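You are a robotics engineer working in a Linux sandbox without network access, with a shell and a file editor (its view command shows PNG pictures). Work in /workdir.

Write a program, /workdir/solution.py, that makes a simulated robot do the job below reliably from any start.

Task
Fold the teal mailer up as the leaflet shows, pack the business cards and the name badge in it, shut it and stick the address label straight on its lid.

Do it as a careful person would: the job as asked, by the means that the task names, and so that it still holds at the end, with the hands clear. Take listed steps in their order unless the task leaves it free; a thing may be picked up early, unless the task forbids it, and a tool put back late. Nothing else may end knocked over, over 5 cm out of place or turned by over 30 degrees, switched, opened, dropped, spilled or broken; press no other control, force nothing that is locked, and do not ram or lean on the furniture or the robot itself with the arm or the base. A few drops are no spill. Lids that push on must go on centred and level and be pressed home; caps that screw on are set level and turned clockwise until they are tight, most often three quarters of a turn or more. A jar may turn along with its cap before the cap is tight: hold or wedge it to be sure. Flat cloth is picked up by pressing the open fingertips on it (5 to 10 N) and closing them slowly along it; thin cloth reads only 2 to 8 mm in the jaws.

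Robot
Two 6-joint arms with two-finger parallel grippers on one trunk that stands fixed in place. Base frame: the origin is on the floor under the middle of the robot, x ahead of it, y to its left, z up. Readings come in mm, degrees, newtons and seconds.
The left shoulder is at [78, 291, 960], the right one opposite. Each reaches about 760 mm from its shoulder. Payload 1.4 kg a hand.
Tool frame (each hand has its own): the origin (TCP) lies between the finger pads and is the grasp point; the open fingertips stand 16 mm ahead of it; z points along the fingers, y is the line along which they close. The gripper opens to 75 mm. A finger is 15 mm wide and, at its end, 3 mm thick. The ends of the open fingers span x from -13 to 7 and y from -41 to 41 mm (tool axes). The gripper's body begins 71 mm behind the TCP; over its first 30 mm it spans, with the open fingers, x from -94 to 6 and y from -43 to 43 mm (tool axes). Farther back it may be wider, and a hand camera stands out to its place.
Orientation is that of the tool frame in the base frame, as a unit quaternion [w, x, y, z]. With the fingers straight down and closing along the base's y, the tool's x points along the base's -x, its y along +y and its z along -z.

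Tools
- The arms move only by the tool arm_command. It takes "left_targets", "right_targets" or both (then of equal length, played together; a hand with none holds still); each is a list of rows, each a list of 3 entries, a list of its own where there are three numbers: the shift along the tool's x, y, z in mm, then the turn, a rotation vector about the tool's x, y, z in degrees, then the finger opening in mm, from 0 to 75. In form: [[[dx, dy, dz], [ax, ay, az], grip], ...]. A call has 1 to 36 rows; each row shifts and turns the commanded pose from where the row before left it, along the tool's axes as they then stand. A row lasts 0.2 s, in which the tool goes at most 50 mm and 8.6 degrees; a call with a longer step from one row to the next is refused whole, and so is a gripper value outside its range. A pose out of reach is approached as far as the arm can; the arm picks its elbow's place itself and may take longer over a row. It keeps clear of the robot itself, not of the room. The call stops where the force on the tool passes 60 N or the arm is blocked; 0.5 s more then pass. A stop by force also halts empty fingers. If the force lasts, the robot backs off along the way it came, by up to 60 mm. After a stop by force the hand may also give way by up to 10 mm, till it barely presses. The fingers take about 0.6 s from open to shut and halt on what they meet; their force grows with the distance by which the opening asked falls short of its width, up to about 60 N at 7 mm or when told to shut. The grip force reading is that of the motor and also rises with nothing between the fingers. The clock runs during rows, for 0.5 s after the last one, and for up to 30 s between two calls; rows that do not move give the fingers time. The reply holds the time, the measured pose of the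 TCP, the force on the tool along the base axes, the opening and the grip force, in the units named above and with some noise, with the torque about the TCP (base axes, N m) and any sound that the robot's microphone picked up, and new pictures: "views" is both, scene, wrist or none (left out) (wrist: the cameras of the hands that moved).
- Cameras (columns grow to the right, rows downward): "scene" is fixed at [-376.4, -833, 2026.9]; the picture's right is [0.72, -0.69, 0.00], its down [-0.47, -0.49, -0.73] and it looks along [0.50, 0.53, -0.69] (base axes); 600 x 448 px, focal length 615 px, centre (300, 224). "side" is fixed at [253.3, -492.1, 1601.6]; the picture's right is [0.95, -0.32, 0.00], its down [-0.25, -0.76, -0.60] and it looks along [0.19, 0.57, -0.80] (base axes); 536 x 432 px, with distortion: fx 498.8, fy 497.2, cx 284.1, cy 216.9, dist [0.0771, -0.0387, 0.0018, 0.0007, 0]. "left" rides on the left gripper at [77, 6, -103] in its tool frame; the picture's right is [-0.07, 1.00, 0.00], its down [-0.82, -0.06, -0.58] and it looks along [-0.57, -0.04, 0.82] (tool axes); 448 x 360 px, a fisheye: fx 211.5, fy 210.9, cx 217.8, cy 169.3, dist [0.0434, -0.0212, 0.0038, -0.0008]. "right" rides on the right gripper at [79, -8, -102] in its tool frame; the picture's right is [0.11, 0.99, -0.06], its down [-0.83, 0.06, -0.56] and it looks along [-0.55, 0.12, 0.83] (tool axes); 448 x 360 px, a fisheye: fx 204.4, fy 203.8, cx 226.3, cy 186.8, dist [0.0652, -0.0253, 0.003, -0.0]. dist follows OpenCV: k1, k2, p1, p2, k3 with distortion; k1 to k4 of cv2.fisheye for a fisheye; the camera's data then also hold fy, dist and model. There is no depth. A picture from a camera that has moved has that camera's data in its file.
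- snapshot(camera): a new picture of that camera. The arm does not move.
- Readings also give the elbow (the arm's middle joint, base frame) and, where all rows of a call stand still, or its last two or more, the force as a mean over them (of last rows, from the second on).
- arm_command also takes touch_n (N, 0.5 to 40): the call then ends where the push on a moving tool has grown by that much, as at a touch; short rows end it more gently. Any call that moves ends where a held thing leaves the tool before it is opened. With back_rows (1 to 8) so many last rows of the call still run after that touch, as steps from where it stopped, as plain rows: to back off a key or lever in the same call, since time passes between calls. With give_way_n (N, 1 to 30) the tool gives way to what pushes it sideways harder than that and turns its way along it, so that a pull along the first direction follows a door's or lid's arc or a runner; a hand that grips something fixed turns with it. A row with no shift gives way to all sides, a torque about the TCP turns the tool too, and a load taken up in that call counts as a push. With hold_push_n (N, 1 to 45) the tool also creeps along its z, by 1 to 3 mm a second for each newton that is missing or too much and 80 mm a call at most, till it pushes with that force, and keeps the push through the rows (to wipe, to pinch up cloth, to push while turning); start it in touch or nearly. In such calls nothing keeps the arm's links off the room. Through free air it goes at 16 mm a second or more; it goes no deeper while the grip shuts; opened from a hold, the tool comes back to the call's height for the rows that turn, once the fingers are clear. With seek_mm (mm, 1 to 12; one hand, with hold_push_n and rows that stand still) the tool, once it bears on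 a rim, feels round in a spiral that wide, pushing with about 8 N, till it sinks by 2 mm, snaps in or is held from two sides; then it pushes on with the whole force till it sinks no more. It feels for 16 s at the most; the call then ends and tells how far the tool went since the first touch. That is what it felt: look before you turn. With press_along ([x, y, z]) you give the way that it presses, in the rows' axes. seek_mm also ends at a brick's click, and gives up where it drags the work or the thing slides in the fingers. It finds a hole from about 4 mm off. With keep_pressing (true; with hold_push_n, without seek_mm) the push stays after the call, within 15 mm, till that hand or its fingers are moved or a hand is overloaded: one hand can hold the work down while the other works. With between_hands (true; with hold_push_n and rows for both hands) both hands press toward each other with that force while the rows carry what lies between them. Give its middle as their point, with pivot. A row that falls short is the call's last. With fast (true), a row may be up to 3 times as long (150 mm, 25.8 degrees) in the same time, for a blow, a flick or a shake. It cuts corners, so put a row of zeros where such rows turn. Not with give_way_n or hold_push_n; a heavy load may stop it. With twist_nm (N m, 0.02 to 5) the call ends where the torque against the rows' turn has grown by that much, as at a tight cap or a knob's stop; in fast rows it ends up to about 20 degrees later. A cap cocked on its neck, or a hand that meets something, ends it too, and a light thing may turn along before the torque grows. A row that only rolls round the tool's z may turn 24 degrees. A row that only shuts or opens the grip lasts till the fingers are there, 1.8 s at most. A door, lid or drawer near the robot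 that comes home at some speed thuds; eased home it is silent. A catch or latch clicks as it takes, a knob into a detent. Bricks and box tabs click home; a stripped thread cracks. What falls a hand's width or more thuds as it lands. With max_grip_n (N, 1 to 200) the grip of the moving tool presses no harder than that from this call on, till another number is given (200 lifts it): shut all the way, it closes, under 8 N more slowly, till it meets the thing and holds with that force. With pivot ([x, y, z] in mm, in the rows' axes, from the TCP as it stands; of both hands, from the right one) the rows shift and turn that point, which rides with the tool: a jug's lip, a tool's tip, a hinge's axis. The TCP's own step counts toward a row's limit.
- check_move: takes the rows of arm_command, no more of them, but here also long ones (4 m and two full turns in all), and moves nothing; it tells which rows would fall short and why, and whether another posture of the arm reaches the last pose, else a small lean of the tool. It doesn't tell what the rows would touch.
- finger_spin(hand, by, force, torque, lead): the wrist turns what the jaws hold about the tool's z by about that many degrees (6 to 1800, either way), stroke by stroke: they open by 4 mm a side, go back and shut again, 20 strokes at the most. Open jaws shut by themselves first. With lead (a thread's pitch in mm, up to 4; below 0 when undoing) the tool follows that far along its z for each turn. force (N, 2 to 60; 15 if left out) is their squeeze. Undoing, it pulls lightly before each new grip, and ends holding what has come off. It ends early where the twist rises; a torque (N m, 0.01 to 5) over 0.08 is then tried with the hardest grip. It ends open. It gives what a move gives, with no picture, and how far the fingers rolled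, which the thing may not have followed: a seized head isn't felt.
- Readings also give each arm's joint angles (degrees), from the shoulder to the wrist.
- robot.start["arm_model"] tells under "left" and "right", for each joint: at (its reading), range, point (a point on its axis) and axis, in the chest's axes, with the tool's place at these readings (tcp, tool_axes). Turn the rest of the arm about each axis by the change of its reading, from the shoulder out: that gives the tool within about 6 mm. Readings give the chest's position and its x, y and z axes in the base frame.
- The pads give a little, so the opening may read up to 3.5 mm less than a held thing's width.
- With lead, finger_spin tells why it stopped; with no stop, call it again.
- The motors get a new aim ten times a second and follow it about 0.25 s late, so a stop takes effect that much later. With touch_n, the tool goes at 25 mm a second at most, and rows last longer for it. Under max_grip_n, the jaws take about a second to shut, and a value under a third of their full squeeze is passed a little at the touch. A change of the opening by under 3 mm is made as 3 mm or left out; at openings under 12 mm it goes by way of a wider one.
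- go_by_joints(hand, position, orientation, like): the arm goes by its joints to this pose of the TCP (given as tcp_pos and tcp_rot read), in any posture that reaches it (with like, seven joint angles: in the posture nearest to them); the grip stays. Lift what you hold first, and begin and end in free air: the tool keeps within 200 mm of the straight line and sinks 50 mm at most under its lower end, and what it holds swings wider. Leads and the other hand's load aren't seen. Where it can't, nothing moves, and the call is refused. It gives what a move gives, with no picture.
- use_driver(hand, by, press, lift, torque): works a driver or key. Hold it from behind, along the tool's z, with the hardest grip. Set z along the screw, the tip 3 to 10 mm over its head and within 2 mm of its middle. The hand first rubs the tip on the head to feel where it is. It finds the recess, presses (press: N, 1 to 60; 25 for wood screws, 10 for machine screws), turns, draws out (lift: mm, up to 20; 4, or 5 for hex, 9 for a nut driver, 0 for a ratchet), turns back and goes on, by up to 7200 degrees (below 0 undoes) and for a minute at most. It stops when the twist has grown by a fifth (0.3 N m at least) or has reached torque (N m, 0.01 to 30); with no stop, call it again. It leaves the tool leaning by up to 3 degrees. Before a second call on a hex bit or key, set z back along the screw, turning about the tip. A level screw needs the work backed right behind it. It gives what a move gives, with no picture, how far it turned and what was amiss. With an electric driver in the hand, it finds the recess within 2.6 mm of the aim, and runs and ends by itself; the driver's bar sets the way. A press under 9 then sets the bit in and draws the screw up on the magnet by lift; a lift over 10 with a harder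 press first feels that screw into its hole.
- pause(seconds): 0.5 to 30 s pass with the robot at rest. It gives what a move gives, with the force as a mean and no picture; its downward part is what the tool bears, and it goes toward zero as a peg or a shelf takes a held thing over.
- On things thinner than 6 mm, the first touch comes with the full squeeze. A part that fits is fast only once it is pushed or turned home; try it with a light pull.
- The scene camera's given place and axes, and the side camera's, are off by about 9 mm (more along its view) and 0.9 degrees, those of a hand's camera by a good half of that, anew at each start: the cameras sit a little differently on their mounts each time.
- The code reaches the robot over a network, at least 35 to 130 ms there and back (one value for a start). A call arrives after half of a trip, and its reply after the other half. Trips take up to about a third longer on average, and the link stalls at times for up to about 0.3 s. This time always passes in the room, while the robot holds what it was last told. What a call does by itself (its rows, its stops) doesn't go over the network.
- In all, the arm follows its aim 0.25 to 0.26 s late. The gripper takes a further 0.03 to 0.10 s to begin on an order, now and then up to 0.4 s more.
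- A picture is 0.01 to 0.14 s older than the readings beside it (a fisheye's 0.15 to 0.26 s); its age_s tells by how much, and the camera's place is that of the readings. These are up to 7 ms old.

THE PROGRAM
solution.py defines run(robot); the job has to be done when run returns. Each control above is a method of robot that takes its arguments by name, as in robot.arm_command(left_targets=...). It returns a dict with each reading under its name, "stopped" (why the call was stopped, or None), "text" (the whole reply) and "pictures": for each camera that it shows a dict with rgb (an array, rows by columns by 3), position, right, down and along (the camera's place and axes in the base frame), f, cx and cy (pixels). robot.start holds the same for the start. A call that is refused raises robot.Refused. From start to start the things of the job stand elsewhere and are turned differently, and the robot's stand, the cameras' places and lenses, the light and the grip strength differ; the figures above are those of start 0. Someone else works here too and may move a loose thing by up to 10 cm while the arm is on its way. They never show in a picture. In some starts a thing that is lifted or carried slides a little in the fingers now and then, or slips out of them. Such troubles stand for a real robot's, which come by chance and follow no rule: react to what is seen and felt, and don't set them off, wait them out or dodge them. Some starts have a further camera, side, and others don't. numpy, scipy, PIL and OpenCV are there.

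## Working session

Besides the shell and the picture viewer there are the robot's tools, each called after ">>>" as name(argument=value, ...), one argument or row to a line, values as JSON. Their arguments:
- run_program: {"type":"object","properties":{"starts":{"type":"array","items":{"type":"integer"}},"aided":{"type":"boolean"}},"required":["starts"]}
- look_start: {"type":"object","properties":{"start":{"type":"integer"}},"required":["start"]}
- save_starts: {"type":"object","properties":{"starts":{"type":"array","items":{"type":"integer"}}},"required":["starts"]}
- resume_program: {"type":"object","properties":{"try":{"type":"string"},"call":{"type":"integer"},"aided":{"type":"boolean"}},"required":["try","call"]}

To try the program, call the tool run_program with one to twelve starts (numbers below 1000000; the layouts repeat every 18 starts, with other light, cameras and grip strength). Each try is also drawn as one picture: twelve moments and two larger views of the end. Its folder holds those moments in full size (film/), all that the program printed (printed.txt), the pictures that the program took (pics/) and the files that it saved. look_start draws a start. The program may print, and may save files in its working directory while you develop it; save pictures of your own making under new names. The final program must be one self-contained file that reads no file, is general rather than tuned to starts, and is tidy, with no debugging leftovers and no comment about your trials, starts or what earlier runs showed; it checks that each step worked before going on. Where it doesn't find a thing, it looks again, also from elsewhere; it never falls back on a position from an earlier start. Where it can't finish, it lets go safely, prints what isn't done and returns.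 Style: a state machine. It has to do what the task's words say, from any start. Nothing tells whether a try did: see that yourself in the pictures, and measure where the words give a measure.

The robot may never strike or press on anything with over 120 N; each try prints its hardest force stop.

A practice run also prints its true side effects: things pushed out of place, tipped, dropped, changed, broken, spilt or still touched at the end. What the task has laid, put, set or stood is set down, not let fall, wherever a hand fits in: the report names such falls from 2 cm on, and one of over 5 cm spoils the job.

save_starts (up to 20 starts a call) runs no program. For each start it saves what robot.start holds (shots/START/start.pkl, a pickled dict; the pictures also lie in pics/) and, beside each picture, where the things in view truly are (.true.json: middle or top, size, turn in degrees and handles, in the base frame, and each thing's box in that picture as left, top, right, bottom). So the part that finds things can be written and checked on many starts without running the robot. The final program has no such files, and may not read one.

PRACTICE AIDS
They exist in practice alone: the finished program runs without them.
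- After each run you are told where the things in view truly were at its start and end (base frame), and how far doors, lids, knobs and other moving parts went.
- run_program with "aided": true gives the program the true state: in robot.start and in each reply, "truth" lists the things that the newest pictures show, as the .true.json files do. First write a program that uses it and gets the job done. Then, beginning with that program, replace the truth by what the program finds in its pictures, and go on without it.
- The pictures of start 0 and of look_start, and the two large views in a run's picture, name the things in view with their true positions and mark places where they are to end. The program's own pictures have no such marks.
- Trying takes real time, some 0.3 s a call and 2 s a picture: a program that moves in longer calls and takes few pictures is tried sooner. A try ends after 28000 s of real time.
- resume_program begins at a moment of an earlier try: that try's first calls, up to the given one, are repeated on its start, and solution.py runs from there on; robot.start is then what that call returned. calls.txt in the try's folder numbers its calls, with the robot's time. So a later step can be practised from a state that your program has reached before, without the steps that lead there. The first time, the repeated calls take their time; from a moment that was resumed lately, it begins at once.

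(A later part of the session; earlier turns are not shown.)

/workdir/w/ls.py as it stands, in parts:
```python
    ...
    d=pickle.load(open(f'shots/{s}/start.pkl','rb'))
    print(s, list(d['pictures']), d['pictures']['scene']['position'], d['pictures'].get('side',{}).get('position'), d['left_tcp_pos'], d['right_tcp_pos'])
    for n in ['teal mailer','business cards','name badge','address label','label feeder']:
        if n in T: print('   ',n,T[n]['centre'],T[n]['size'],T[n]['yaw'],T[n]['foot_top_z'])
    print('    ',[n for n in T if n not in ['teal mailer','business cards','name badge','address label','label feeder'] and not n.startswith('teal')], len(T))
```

View /workdir/w/a.png

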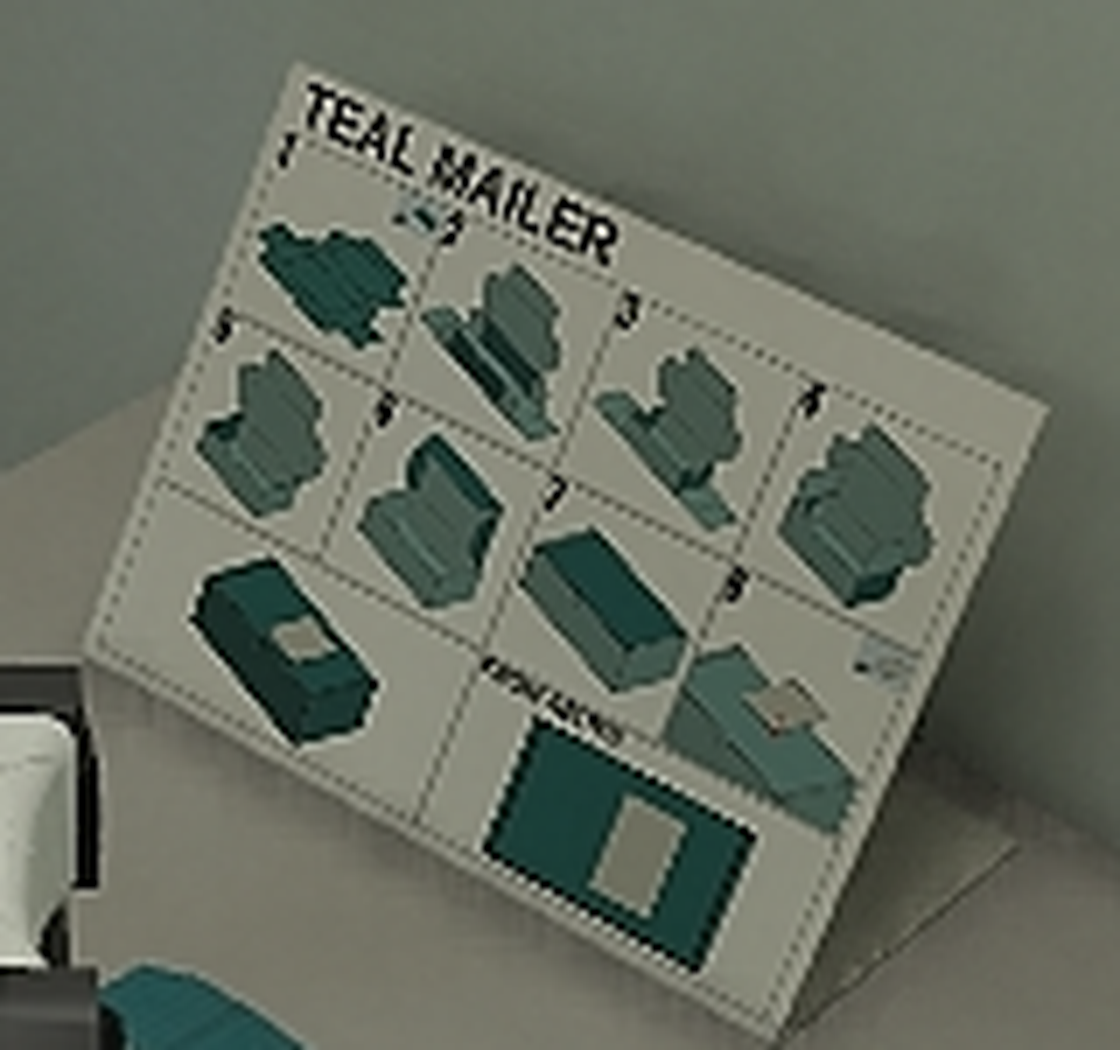

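View /workdir/w/b.png

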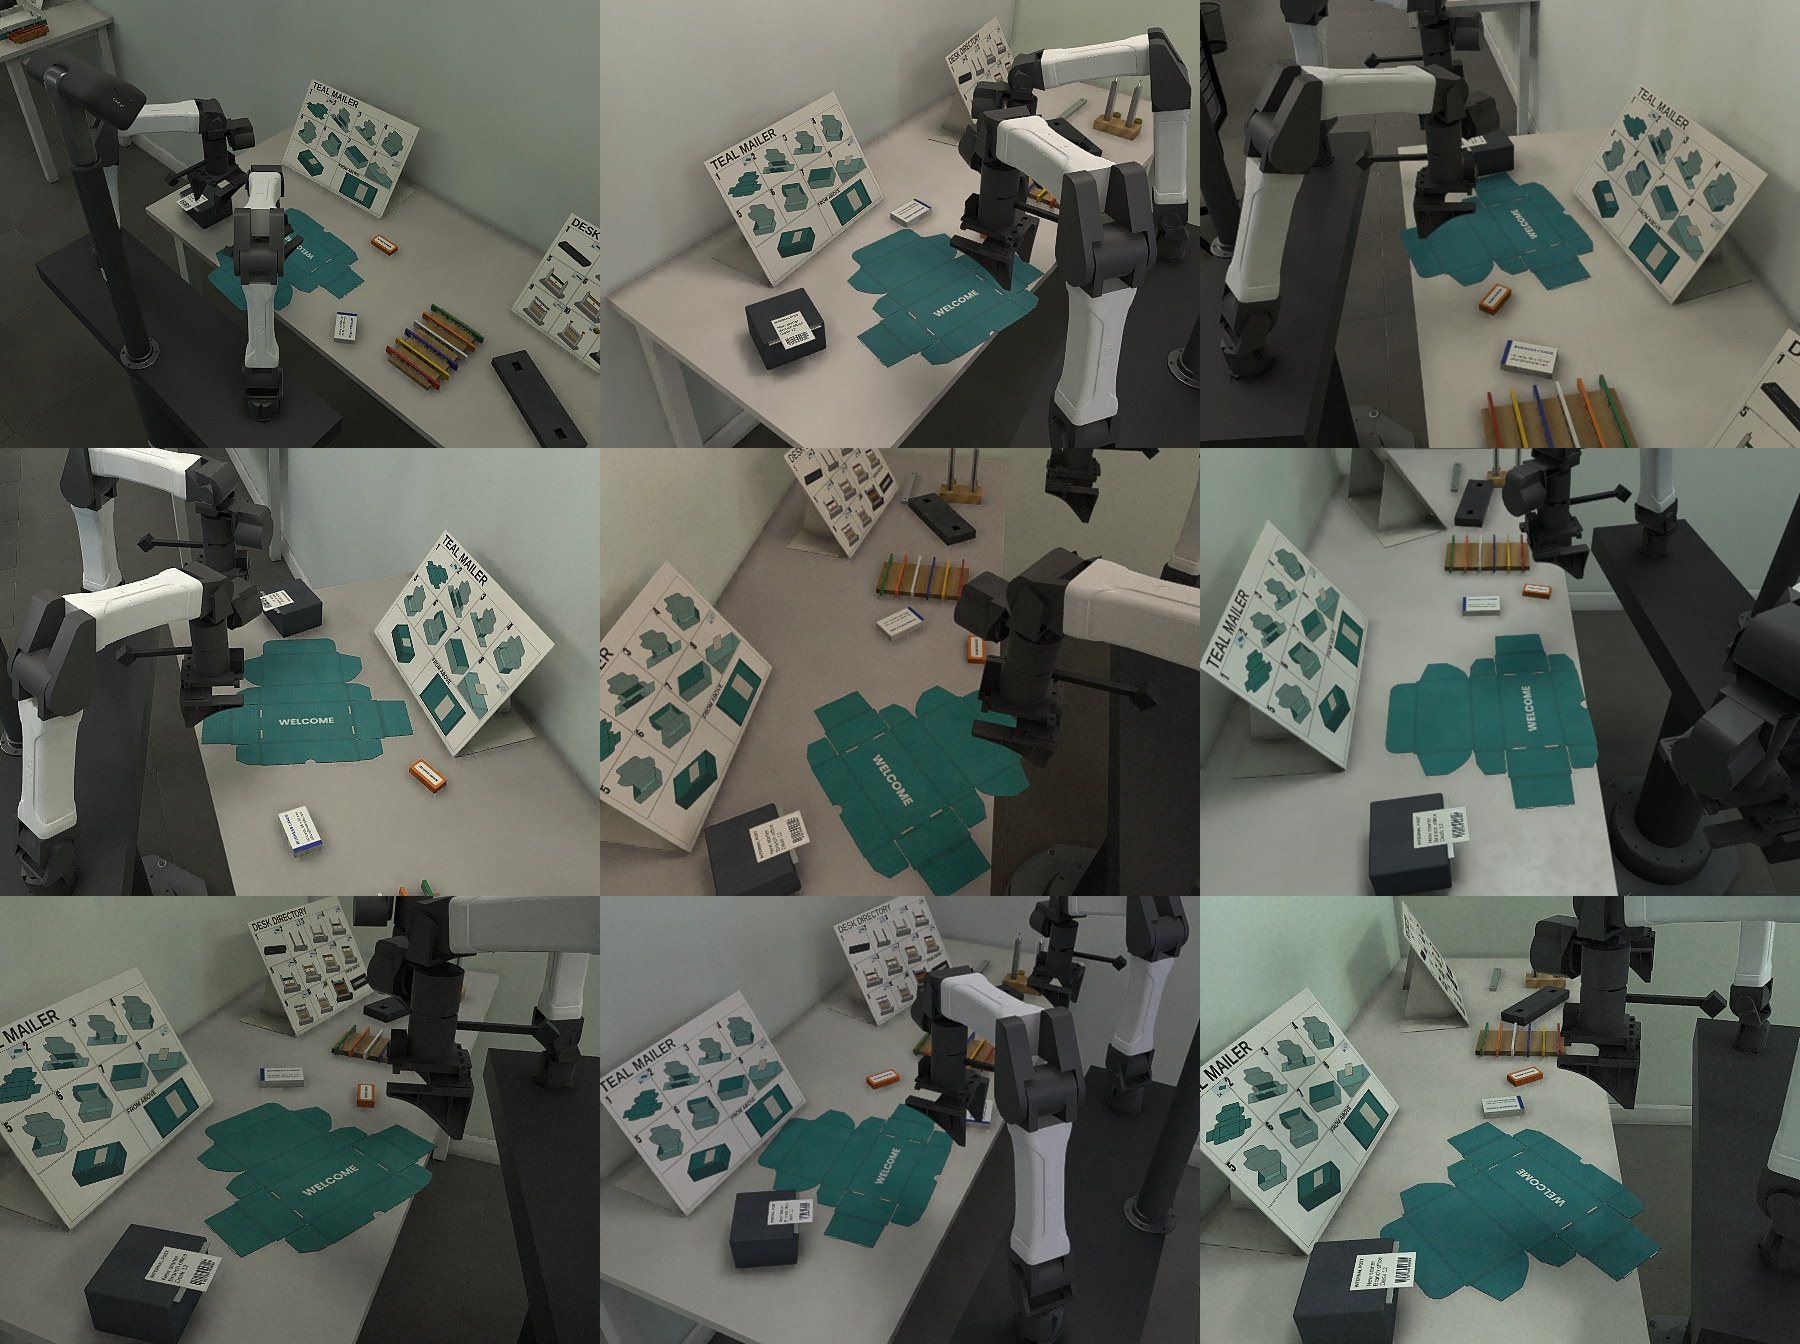

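View /workdir/w/c.png

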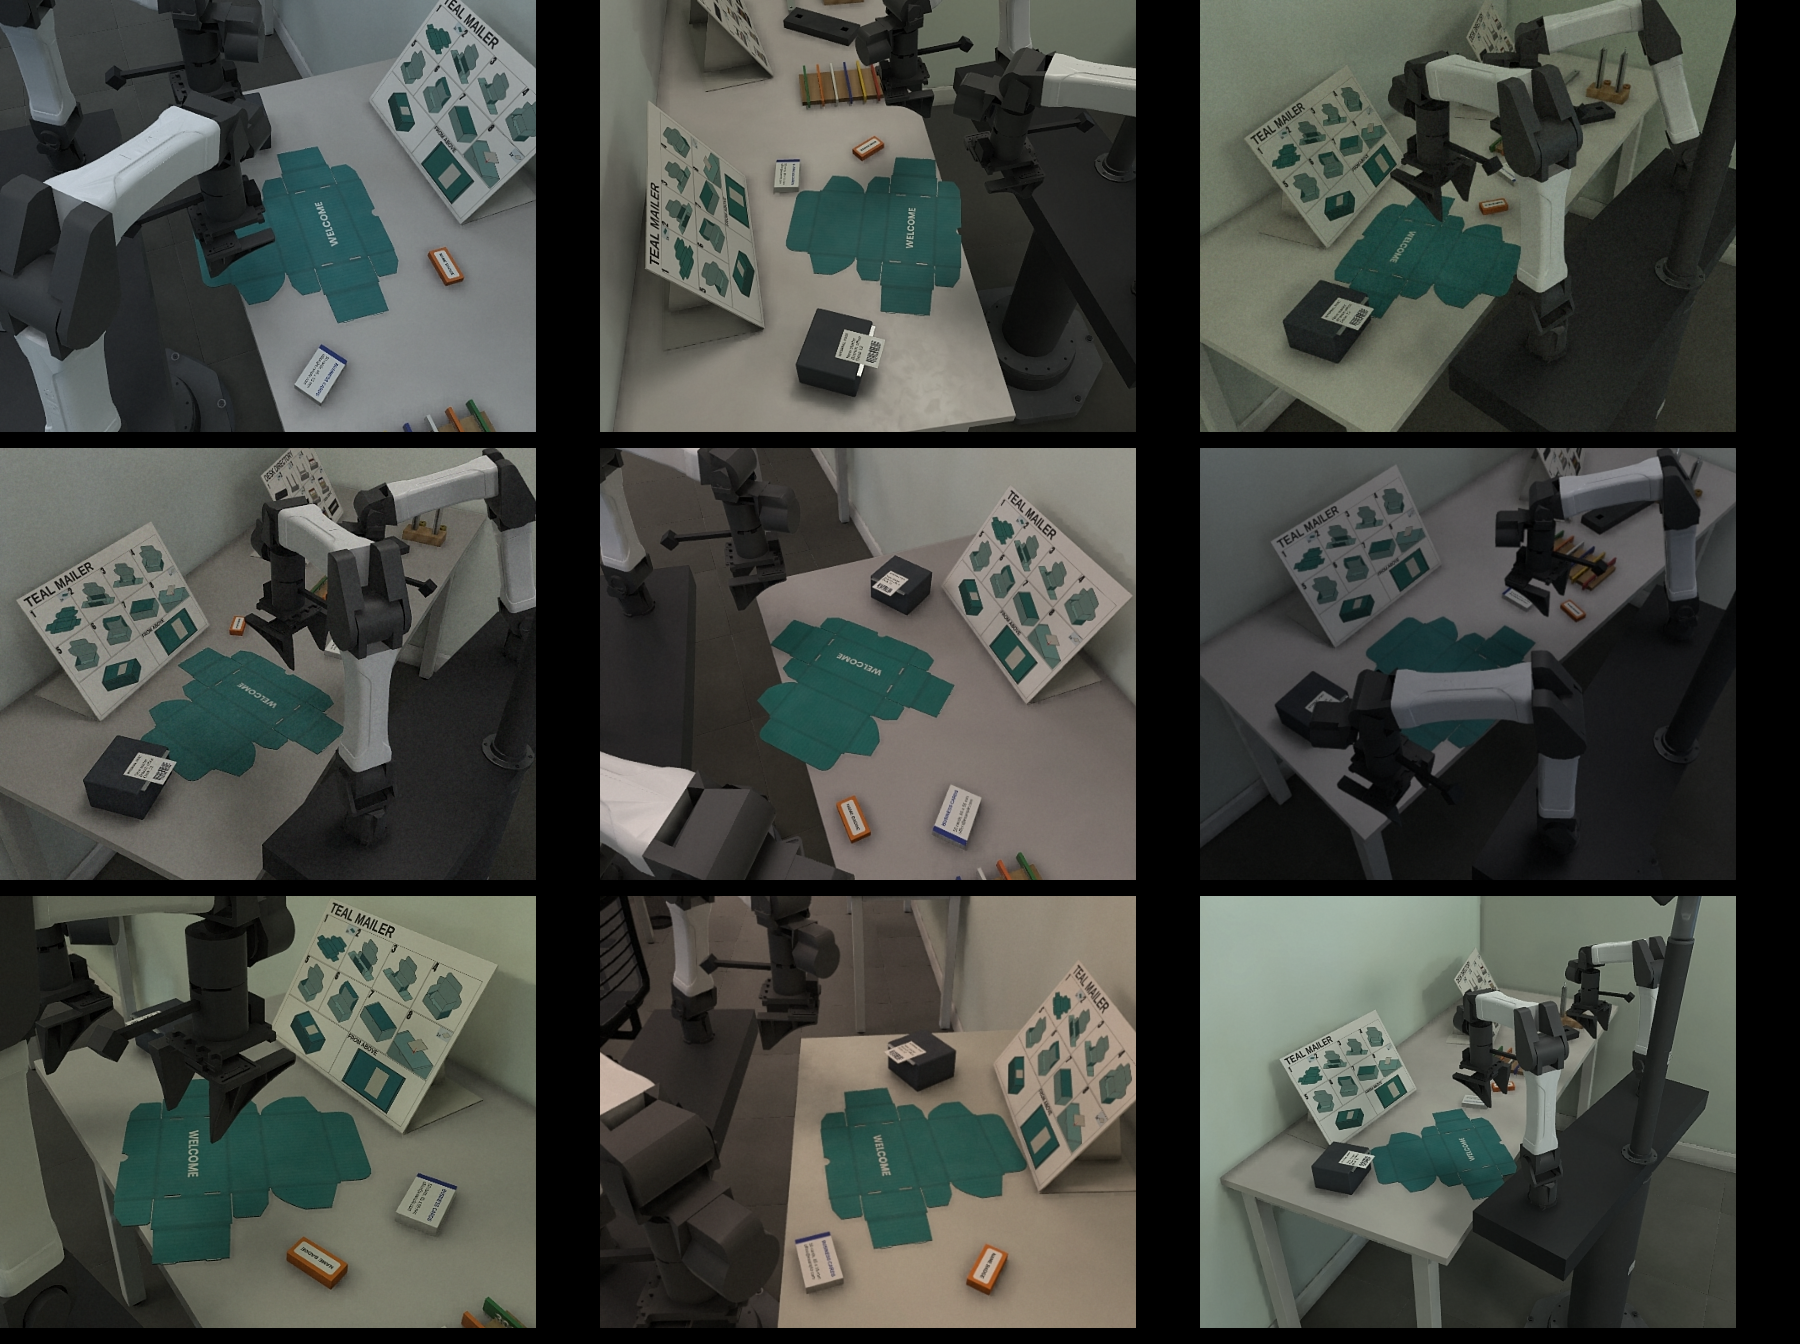

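```bash
cd /workdir; cat > w/geo.py <<'E'
import numpy as np, cv2, pickle, json, glob
def project(cam,P):
    P=np.asarray(P,float); sh=P.shape[:-1]; P=P.reshape(-1,3)
    d=P-np.array(cam['position']); x=d@np.array(cam['right']); y=d@np.array(cam['down']); z=d@np.array(cam['along'])
    fx=cam['f']; fy=cam.get('fy',fx); m=cam.get('model')
    if m=='fisheye':
        r=np.hypot(x,y)+1e-9; th=np.arctan2(r,z); k=cam['dist']; t2=th*th
        td=th*(1+t2*(k[0]+t2*(k[1]+t2*(k[2]+t2*k[3])))); u=x/r*td; v=y/r*td
    else:
        z=np.maximum(z,1e-3); u=x/z; v=y/z
        if m:
            k1,k2,p1,p2,k3=cam['dist']; r2=np.minimum(u*u+v*v,1.5); s=1+r2*(k1+r2*(k2+r2*k3))
            u,v=u*s+2*p1*u*v+p2*(r2+2*u*u), v*s+p1*(r2+2*v*v)+2*p2*u*v
    return np.stack([fx*u+cam['cx'],fy*v+cam['cy']],-1).reshape(sh+(2,))
def ortho(cam,O,ex,ey,w,h,interp=cv2.INTER_CUBIC):
    j,i=np.meshgrid(np.arange(w),np.arange(h))
    P=np.array(O,float)+j[...,None]*np.array(ex,float)+i[...,None]*np.array(ey,float)
    uv=project(cam,P).astype(np.float32)
    return cv2.remap(cam['rgb'],uv[...,0],uv[...,1],interp)
def load(s):
    T={}
    for f in glob.glob(f'/workdir/shots/{s}/pics/*.true.json'):
        for t in json.load(open(f))['things']: T[t['name']]=t
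    return pickle.load(open(f'/workdir/shots/{s}/start.pkl','rb')),T
def save(n,im): cv2.imwrite(n,im[...,::-1] if im.ndim==3 else im)
E
cat > w/t1.py <<'E'
from geo import *
tiles=[]
for s in range(18):
    d,T=load(s); z=T['teal mailer']['foot_top_z'][0]
    o=[]
    for c in ['scene','side']:
        im=ortho(d['pictures'][c],[1000,650,z],[0,-3,0],[-3,0,0],450,300).astype(float)
        im*=150/np.percentile(im.reshape(-1,3),85,axis=0); o.append(im)
    g=[i.sum(-1) for i in o]
    im=np.where((g[0]>g[1]*0.7)[...,None],o[0],o[1]).clip(0,255).astype(np.uint8).copy()
    for y in(300,-300): cv2.circle(im,((650-y)//3,299),6,(255,0,0),-1)
    cv2.putText(im,str(s),(5,20),0,.7,(255,255,0),2)
    tiles.append(im)
tiles+= [tiles[0]*0]*2
save('a.png',np.vstack([np.hstack(tiles[i*4:i*4+4]) for i in range(5)]))
E
cd w; python3 t1.py; cd ..; python3 -c "
from PIL import Image
ims=[Image.open(f'shots/{s}/pics/000_scene.png') for s in range(9,18)]
W=Image.new('RGB',(1800,1344))
for i,m in enumerate(ims): W.paste(m,((i%3)*600,(i//3)*448))
W.save('w/b.png')"
```

```text
(no output)
```

View /workdir/w/a.png

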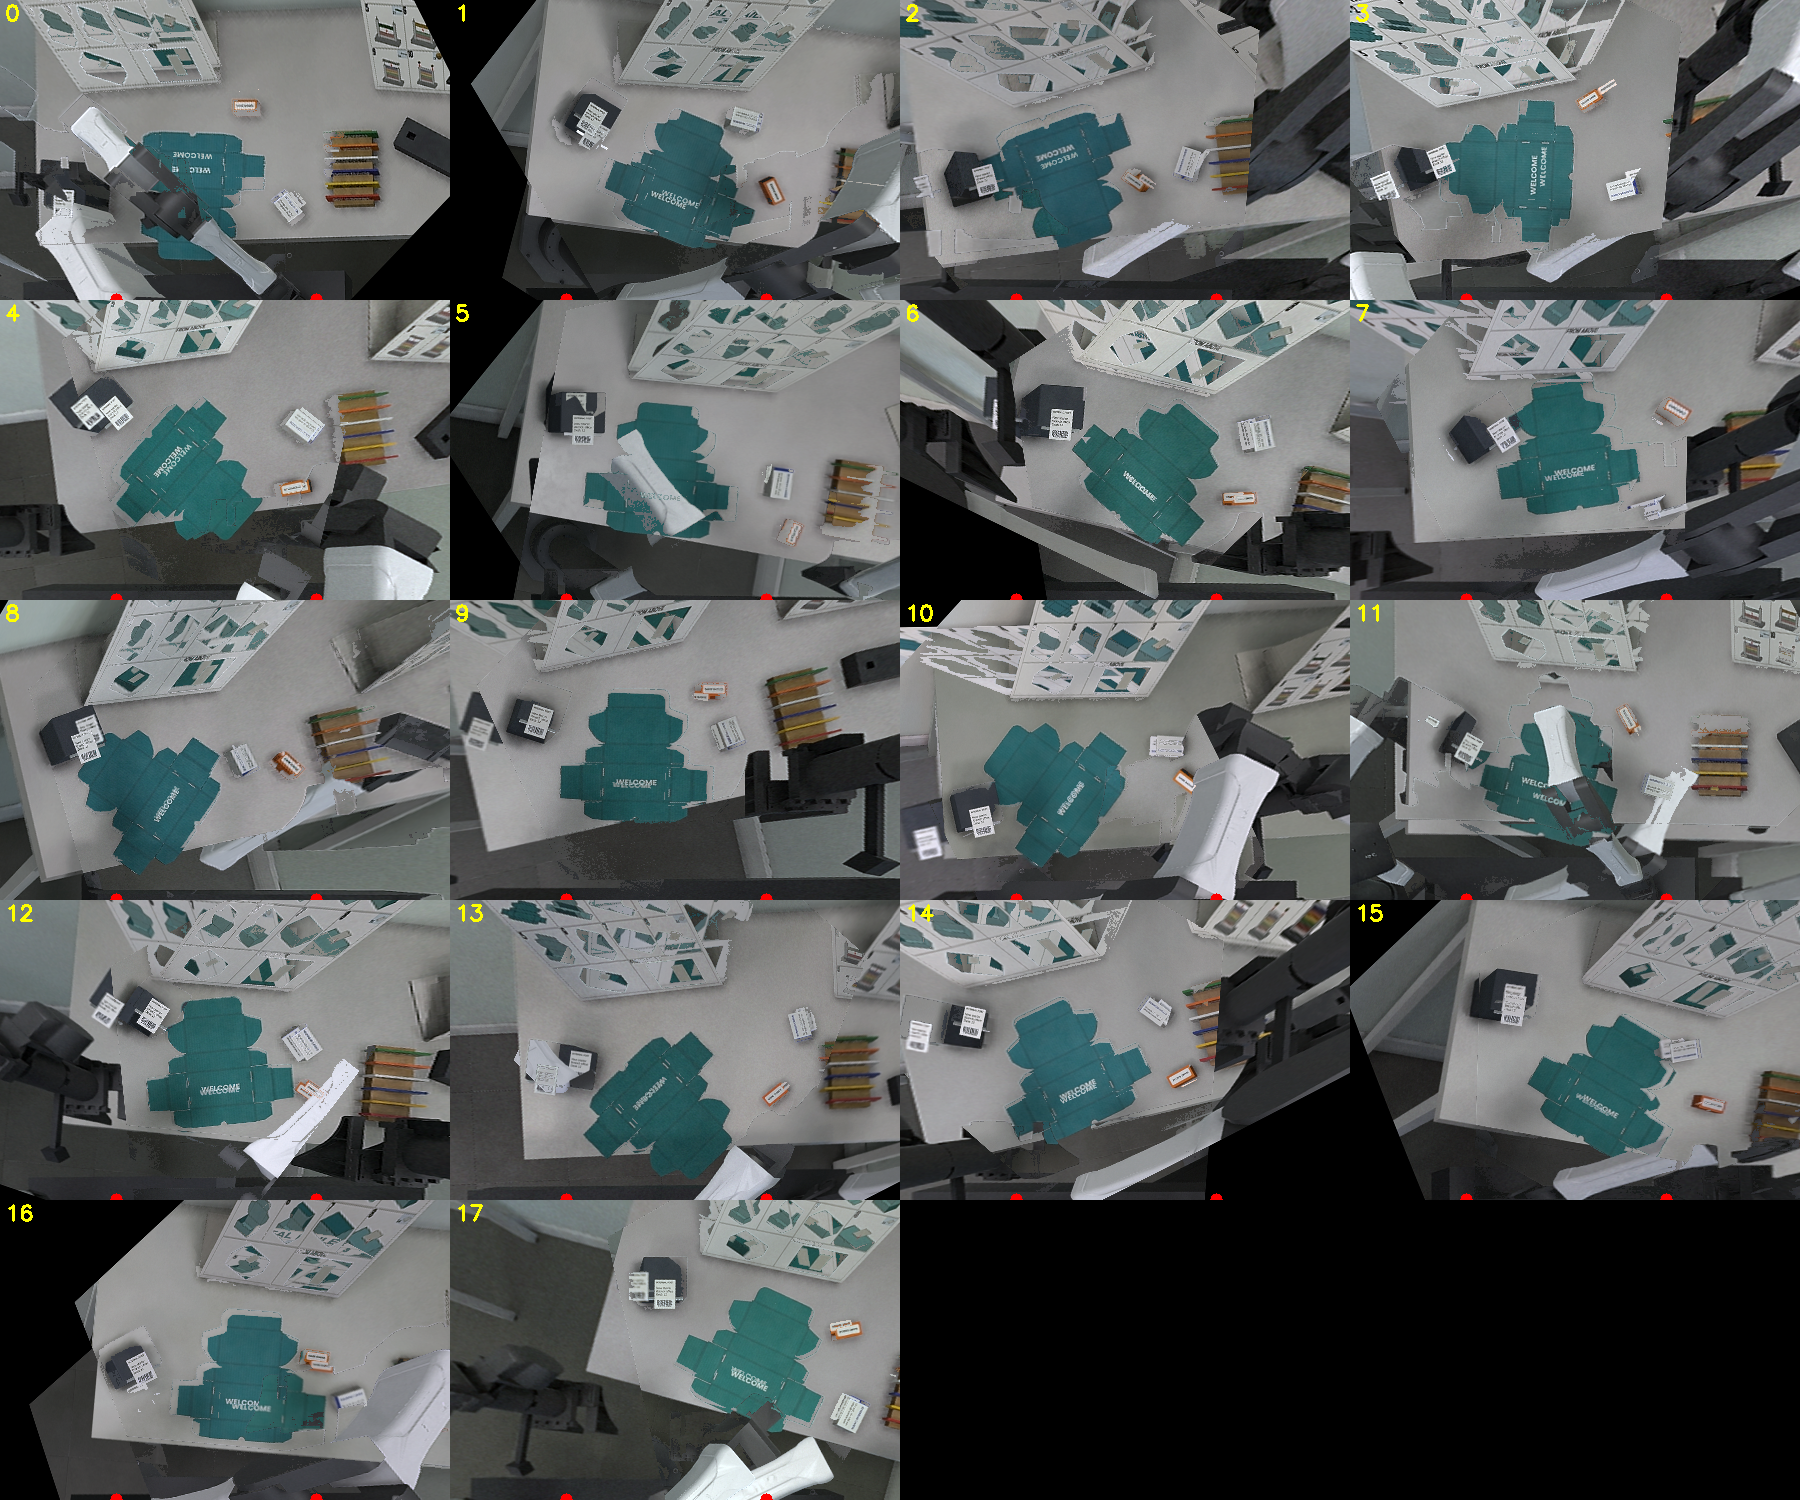

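View /workdir/w/b.png

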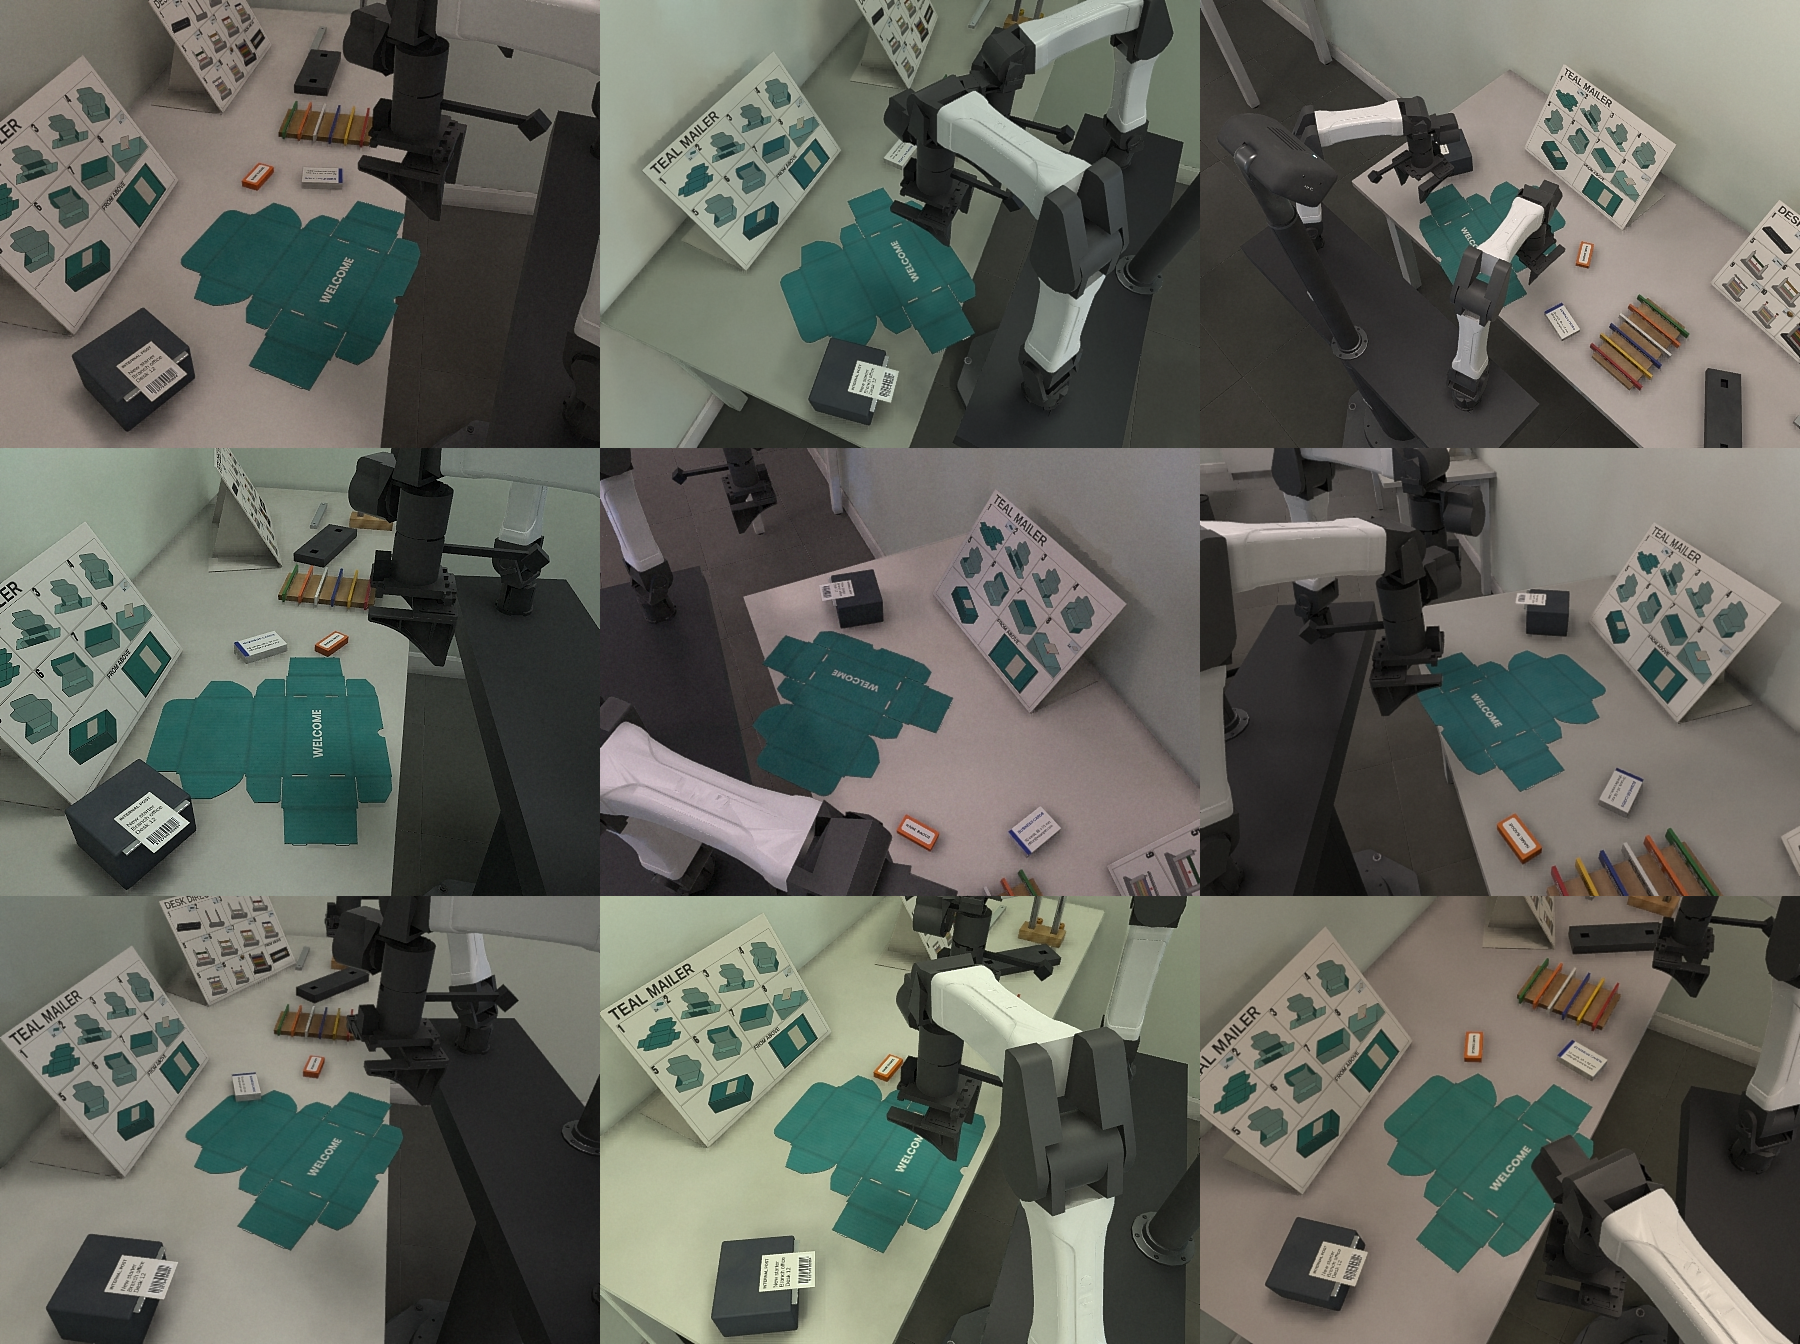

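```bash
cd /workdir/w; cat > t2.py <<'E'
from geo import *
from collections import defaultdict
A=defaultdict(list)
for s in range(18):
    d,T=load(s); m=T['teal mailer']; c=np.array(m['centre'])
    a=np.radians(m['yaw'])
    if 'teal mailer tuck flap' in T:
        v=np.array(T['teal mailer tuck flap']['handles'][0])-c; a=np.arctan2(v[1],v[0])-np.pi/2
    R=np.array([[np.cos(a),-np.sin(a),0],[np.sin(a),np.cos(a),0],[0,0,1]])
    for n,t in T.items():
        if 'pivot' in t:
            A[n].append(np.r_[(np.array(t['pivot'])-c)@R,(np.array(t['centre'])-c)@R,(np.array(t.get('handles',[c])[0])-c)@R, np.array(t['axis'])@R,t['now']])
        if n=='teal mailer inside': A[n].append(np.r_[(np.array(t['top'])-c)@R,t['size']])
np.set_printoptions(precision=1,suppress=True,linewidth=200)
for n,v in A.items(): print(n.ljust(32),len(v),np.mean(v,0), np.max(np.abs(np.array(v)[:,-1])))
d,T=load(12); m=T['teal mailer']; c=np.array(m['centre']);a=np.radians(m['yaw'])
ex=np.array([np.cos(a),np.sin(a),0]);ey=np.array([-np.sin(a),np.cos(a),0])
im=ortho(d['pictures']['scene'],c-260*ex+320*ey,ex/2.5,-ey/2.5,1300,1200)
save('a.png',np.clip(im*1.8,0,255).astype(np.uint8))
E
python3 t2.py
```

```text
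teal mailer inside               18 [ -0.1   3.9   1.  162.   84. ] 84.0
teal mailer left lid wing        5 [ -92.7  165.9    0.  -114.3  168.3    0.  -134.8  179.4    0.    -0.     1.     0.     0. ] 0.0
teal mailer tuck flap            4 [ -0.4 220.7   0.   -0.2 246.5   0.    0.  264.7   0.    1.    0.    0.    0. ] 0.0
teal mailer right lid wing       7 [ 92.6 165.9   0.  114.1 168.1   0.  134.7 179.3   0.   -0.   -1.    0.    0. ] 0.0
teal mailer lid                  7 [  0.1 112.8   0.    0.1 166.7   0.    0.    0.    0.    1.   -0.    0.    0. ] 0.0
teal mailer left back ear        8 [ -98.6   84.5    0.  -122.6   82.5    0.  -141.8   78.6    0.     0.     1.     0.     0. ] 0.0
teal mailer right back ear       8 [ 98.4  84.2   0.  122.6  82.2   0.  141.5  78.2   0.   -0.   -1.    0.    0. ] 0.0
teal mailer back wall            11 [ 0.  55.   0.   0.1 83.9  0.   0.   0.   0.   1.  -0.   0.   0. ] 0.0
teal mailer left outer wall      14 [-100.7    0.1    0.  -129.9    0.1    0.     0.     0.     0.     0.     1.     0.     0. ] 0.0
teal mailer left wall top        13 [-158.9    0.2    0.  -161.4    0.1    0.     0.     0.     0.     0.     1.     0.     0. ] 0.0
teal mailer left inner wall      12 [-163.6    0.2    0.  -192.     0.4    0.  -212.9    0.2    0.     0.     1.     0.     0. ] 0.0
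teal mailer right inner wall     10 [163.7  -0.5   0.  192.   -0.7   0.  212.9  -0.7   0.   -0.   -1.    0.    0. ] 0.0
teal mailer right wall top       10 [158.6  -0.6   0.  161.1  -0.5   0.    0.    0.    0.   -0.   -1.    0.    0. ] 0.0
teal mailer right outer wall     11 [100.6  -0.4   0.  129.8  -0.3   0.    0.    0.    0.   -0.   -1.    0.    0. ] 0.0
teal mailer right front ear      12 [ 98.2 -84.7   0.  122.5 -82.7   0.  141.2 -79.    0.   -0.   -1.    0.    0. ] 0.0
teal mailer left front ear       14 [ -98.5  -84.3    0.  -122.7  -82.1    0.  -141.5  -78.3    0.     0.     1.     0.     0. ] 0.0
teal mailer front wall           15 [ -0.  -55.1   0.   -0.3 -83.8   0.    0.    0.    0.   -1.    0.    0.    0. ] 0.0
```

View /workdir/w/a.png

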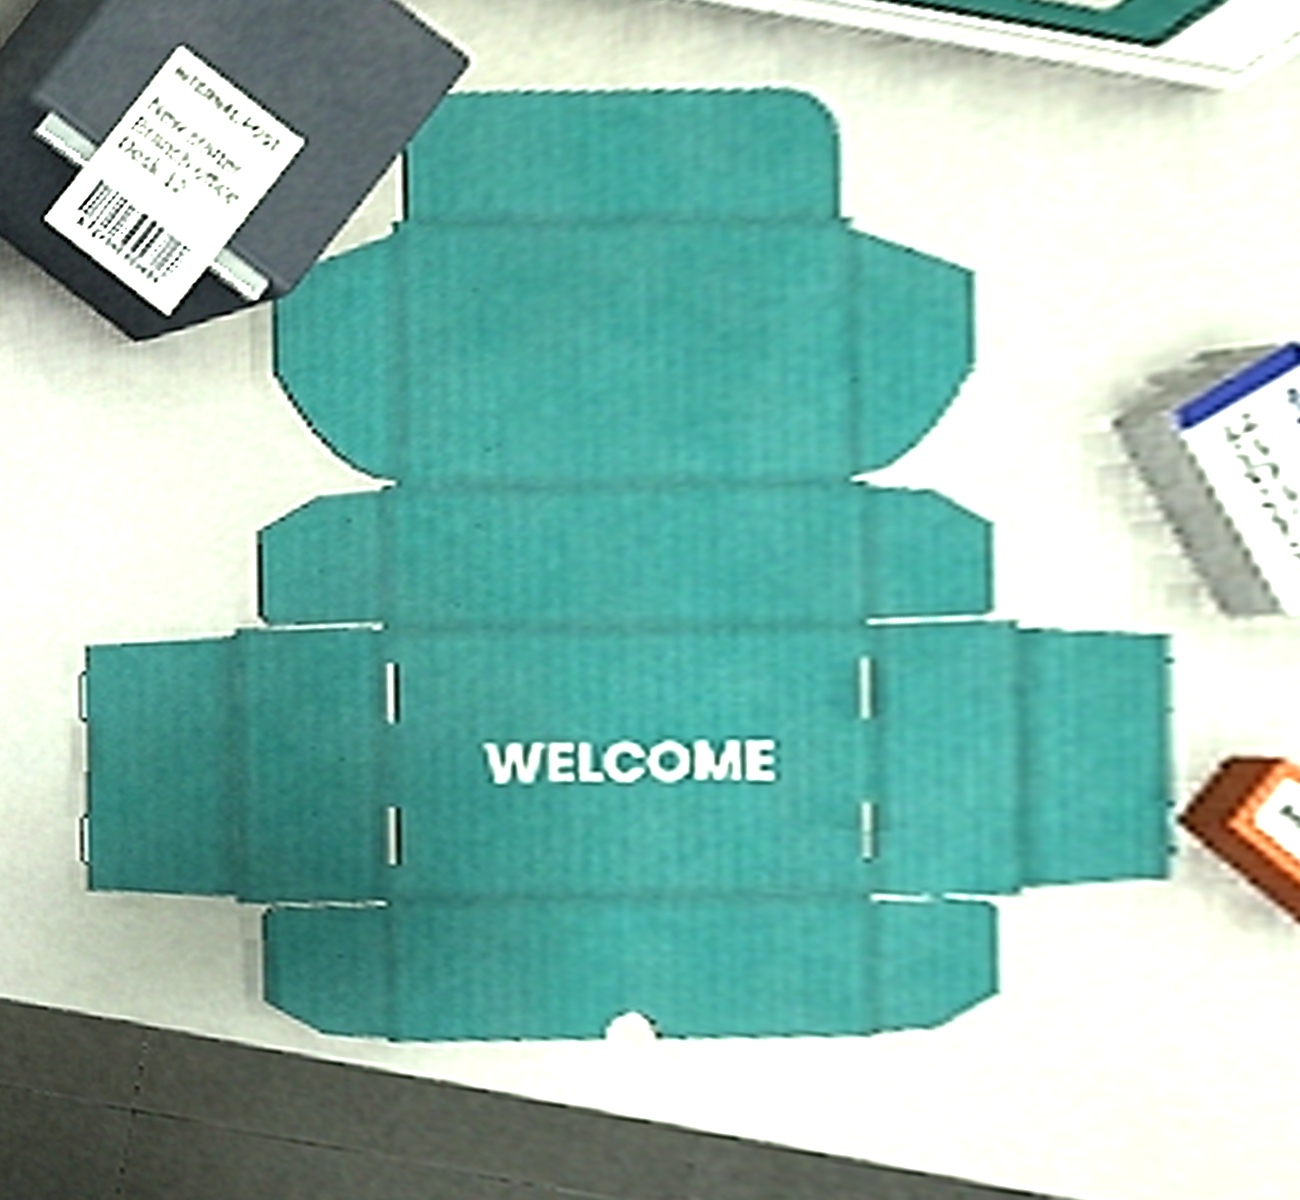

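```bash
cd /workdir; cat > w/lib0.py <<'E'
import numpy as np, cv2, pickle, time
from scipy.spatial.transform import Rotation as Rot
np.set_printoptions(precision=1,suppress=True,linewidth=200)
def q2R(q): return Rot.from_quat([q[1],q[2],q[3],q[0]]).as_matrix()
def unit(v): v=np.array(v,float); return v/np.linalg.norm(v)
def frame(z,x=None,y=None):
    z=unit(z)
    if x is not None:
        y=unit(np.cross(z,x)); x=np.cross(y,z)
    else:
        x=unit(np.cross(y,z)); y=np.cross(z,x)
    return np.stack([x,y,z],1)
class B:
    def __init__(s,robot):
        s.r=robot; s.last=robot.start; s.log=[]
        s.p={h:np.array(s.last[h+'_tcp_pos'],float) for h in('left','right')}
        s.R={h:q2R(s.last[h+'_tcp_rot']) for h in('left','right')}
        s.g={h:75. for h in('left','right')}
    def rows(s,h,p,R,g,n):
        out=[];p0=s.p[h];R0=s.R[h];rv=Rot.from_matrix(R0.T@R).as_rotvec()
        for i in range(n):
            Ri=R0@Rot.from_rotvec(rv*i/n).as_matrix()
            out.append([list(map(float,Ri.T@(p-p0)/n)),list(map(float,np.degrees(rv)/n)),float(g)])
        s.p[h]=p;s.R[h]=R;s.g[h]=g
        return out
    def go(s,v=30,views='none',**k):
        T={}
        for h in('left','right'):
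            if h in k:
                t=k.pop(h); T[h]=(s.p[h] if t[0] is None else np.array(t[0],float), s.R[h] if t[1] is None else t[1], s.g[h] if t[2] is None else t[2])
        n=1
        for h,t in T.items():
            n=max(n,int(np.ceil(np.linalg.norm(t[0]-s.p[h])/v)),int(np.ceil(np.degrees(Rot.from_matrix(s.R[h].T@t[1]).magnitude())/8)))
        a={h+'_targets':s.rows(h,*t,n) for h,t in T.items()}
        s.last=r=s.r.arm_command(views=views,**a,**k)
        s.log.append(r)
        for h in T:
            print(h,'cmd',s.p[h],'err',np.array(r[h+'_tcp_pos'])-s.p[h],'rot',np.degrees(Rot.from_matrix(q2R(r[h+'_tcp_rot'])@s.R[h].T).as_rotvec()),'F',r[h+'_force'],'w',r[h+'_gripper_width'],r[h+'_joint angles'],r['stopped'])
        return r
    def snap(s,c):
        r=s.r.snapshot(camera=c); s.log.append(r); return r
E
cat w/lib0.py > solution.py; cat >> solution.py <<'E'
def run(robot):
    b=B(robot)
    print(robot.start.keys(), robot.start.get('truth'))
    t=time.time()
    r=b.go(left=([560,120,1000],frame([1,-.1,-.95],x=[-1,0,0]),75),views='both')
    print(r['text'], r.keys(), time.time()-t)
    b.go(left=([620,40,960],frame([1,-.1,0.1],x=[0,0,-1]),75),views='both')
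    b.go(left=([700,90,1000],frame([1,-.1,0.1],x=[0,0,-1]),75),views='wrist')
    b.go(left=([680,-50,1000],frame([1,-.1,0.1],x=[0,0,-1]),75),views='wrist')
    b.go(left=([400,150,950],frame([0,0,-1],x=[-1,0,0]),75),views='both')
    b.go(left=([400,150,1000],frame([0,0,-1],x=[-1,0,0]),0),right=([380,-30,1040],frame([.4,1,.4],x=[0,0,-1]),75),views='both')
    b.go(left=([400,120,980],frame([0,0,-1],x=[0,1,0]),0),right=(None,None,0),views='both')
    b.go(left=(None,None,75),right=(None,None,75),views='both')
    b.go(left=(None,None,35),right=(None,None,75),views='both')
    t=time.time();r=b.snap('side'); print(r['text'],r.keys(),time.time()-t)
    print(robot.check_move(left_targets=[[[0,500,0],[0,0,0],75]]))
    print(robot.pause(seconds=1)['text'])
    pickle.dump(b.log,open('log.pkl','wb'))
E
```

```text
(no output)
```

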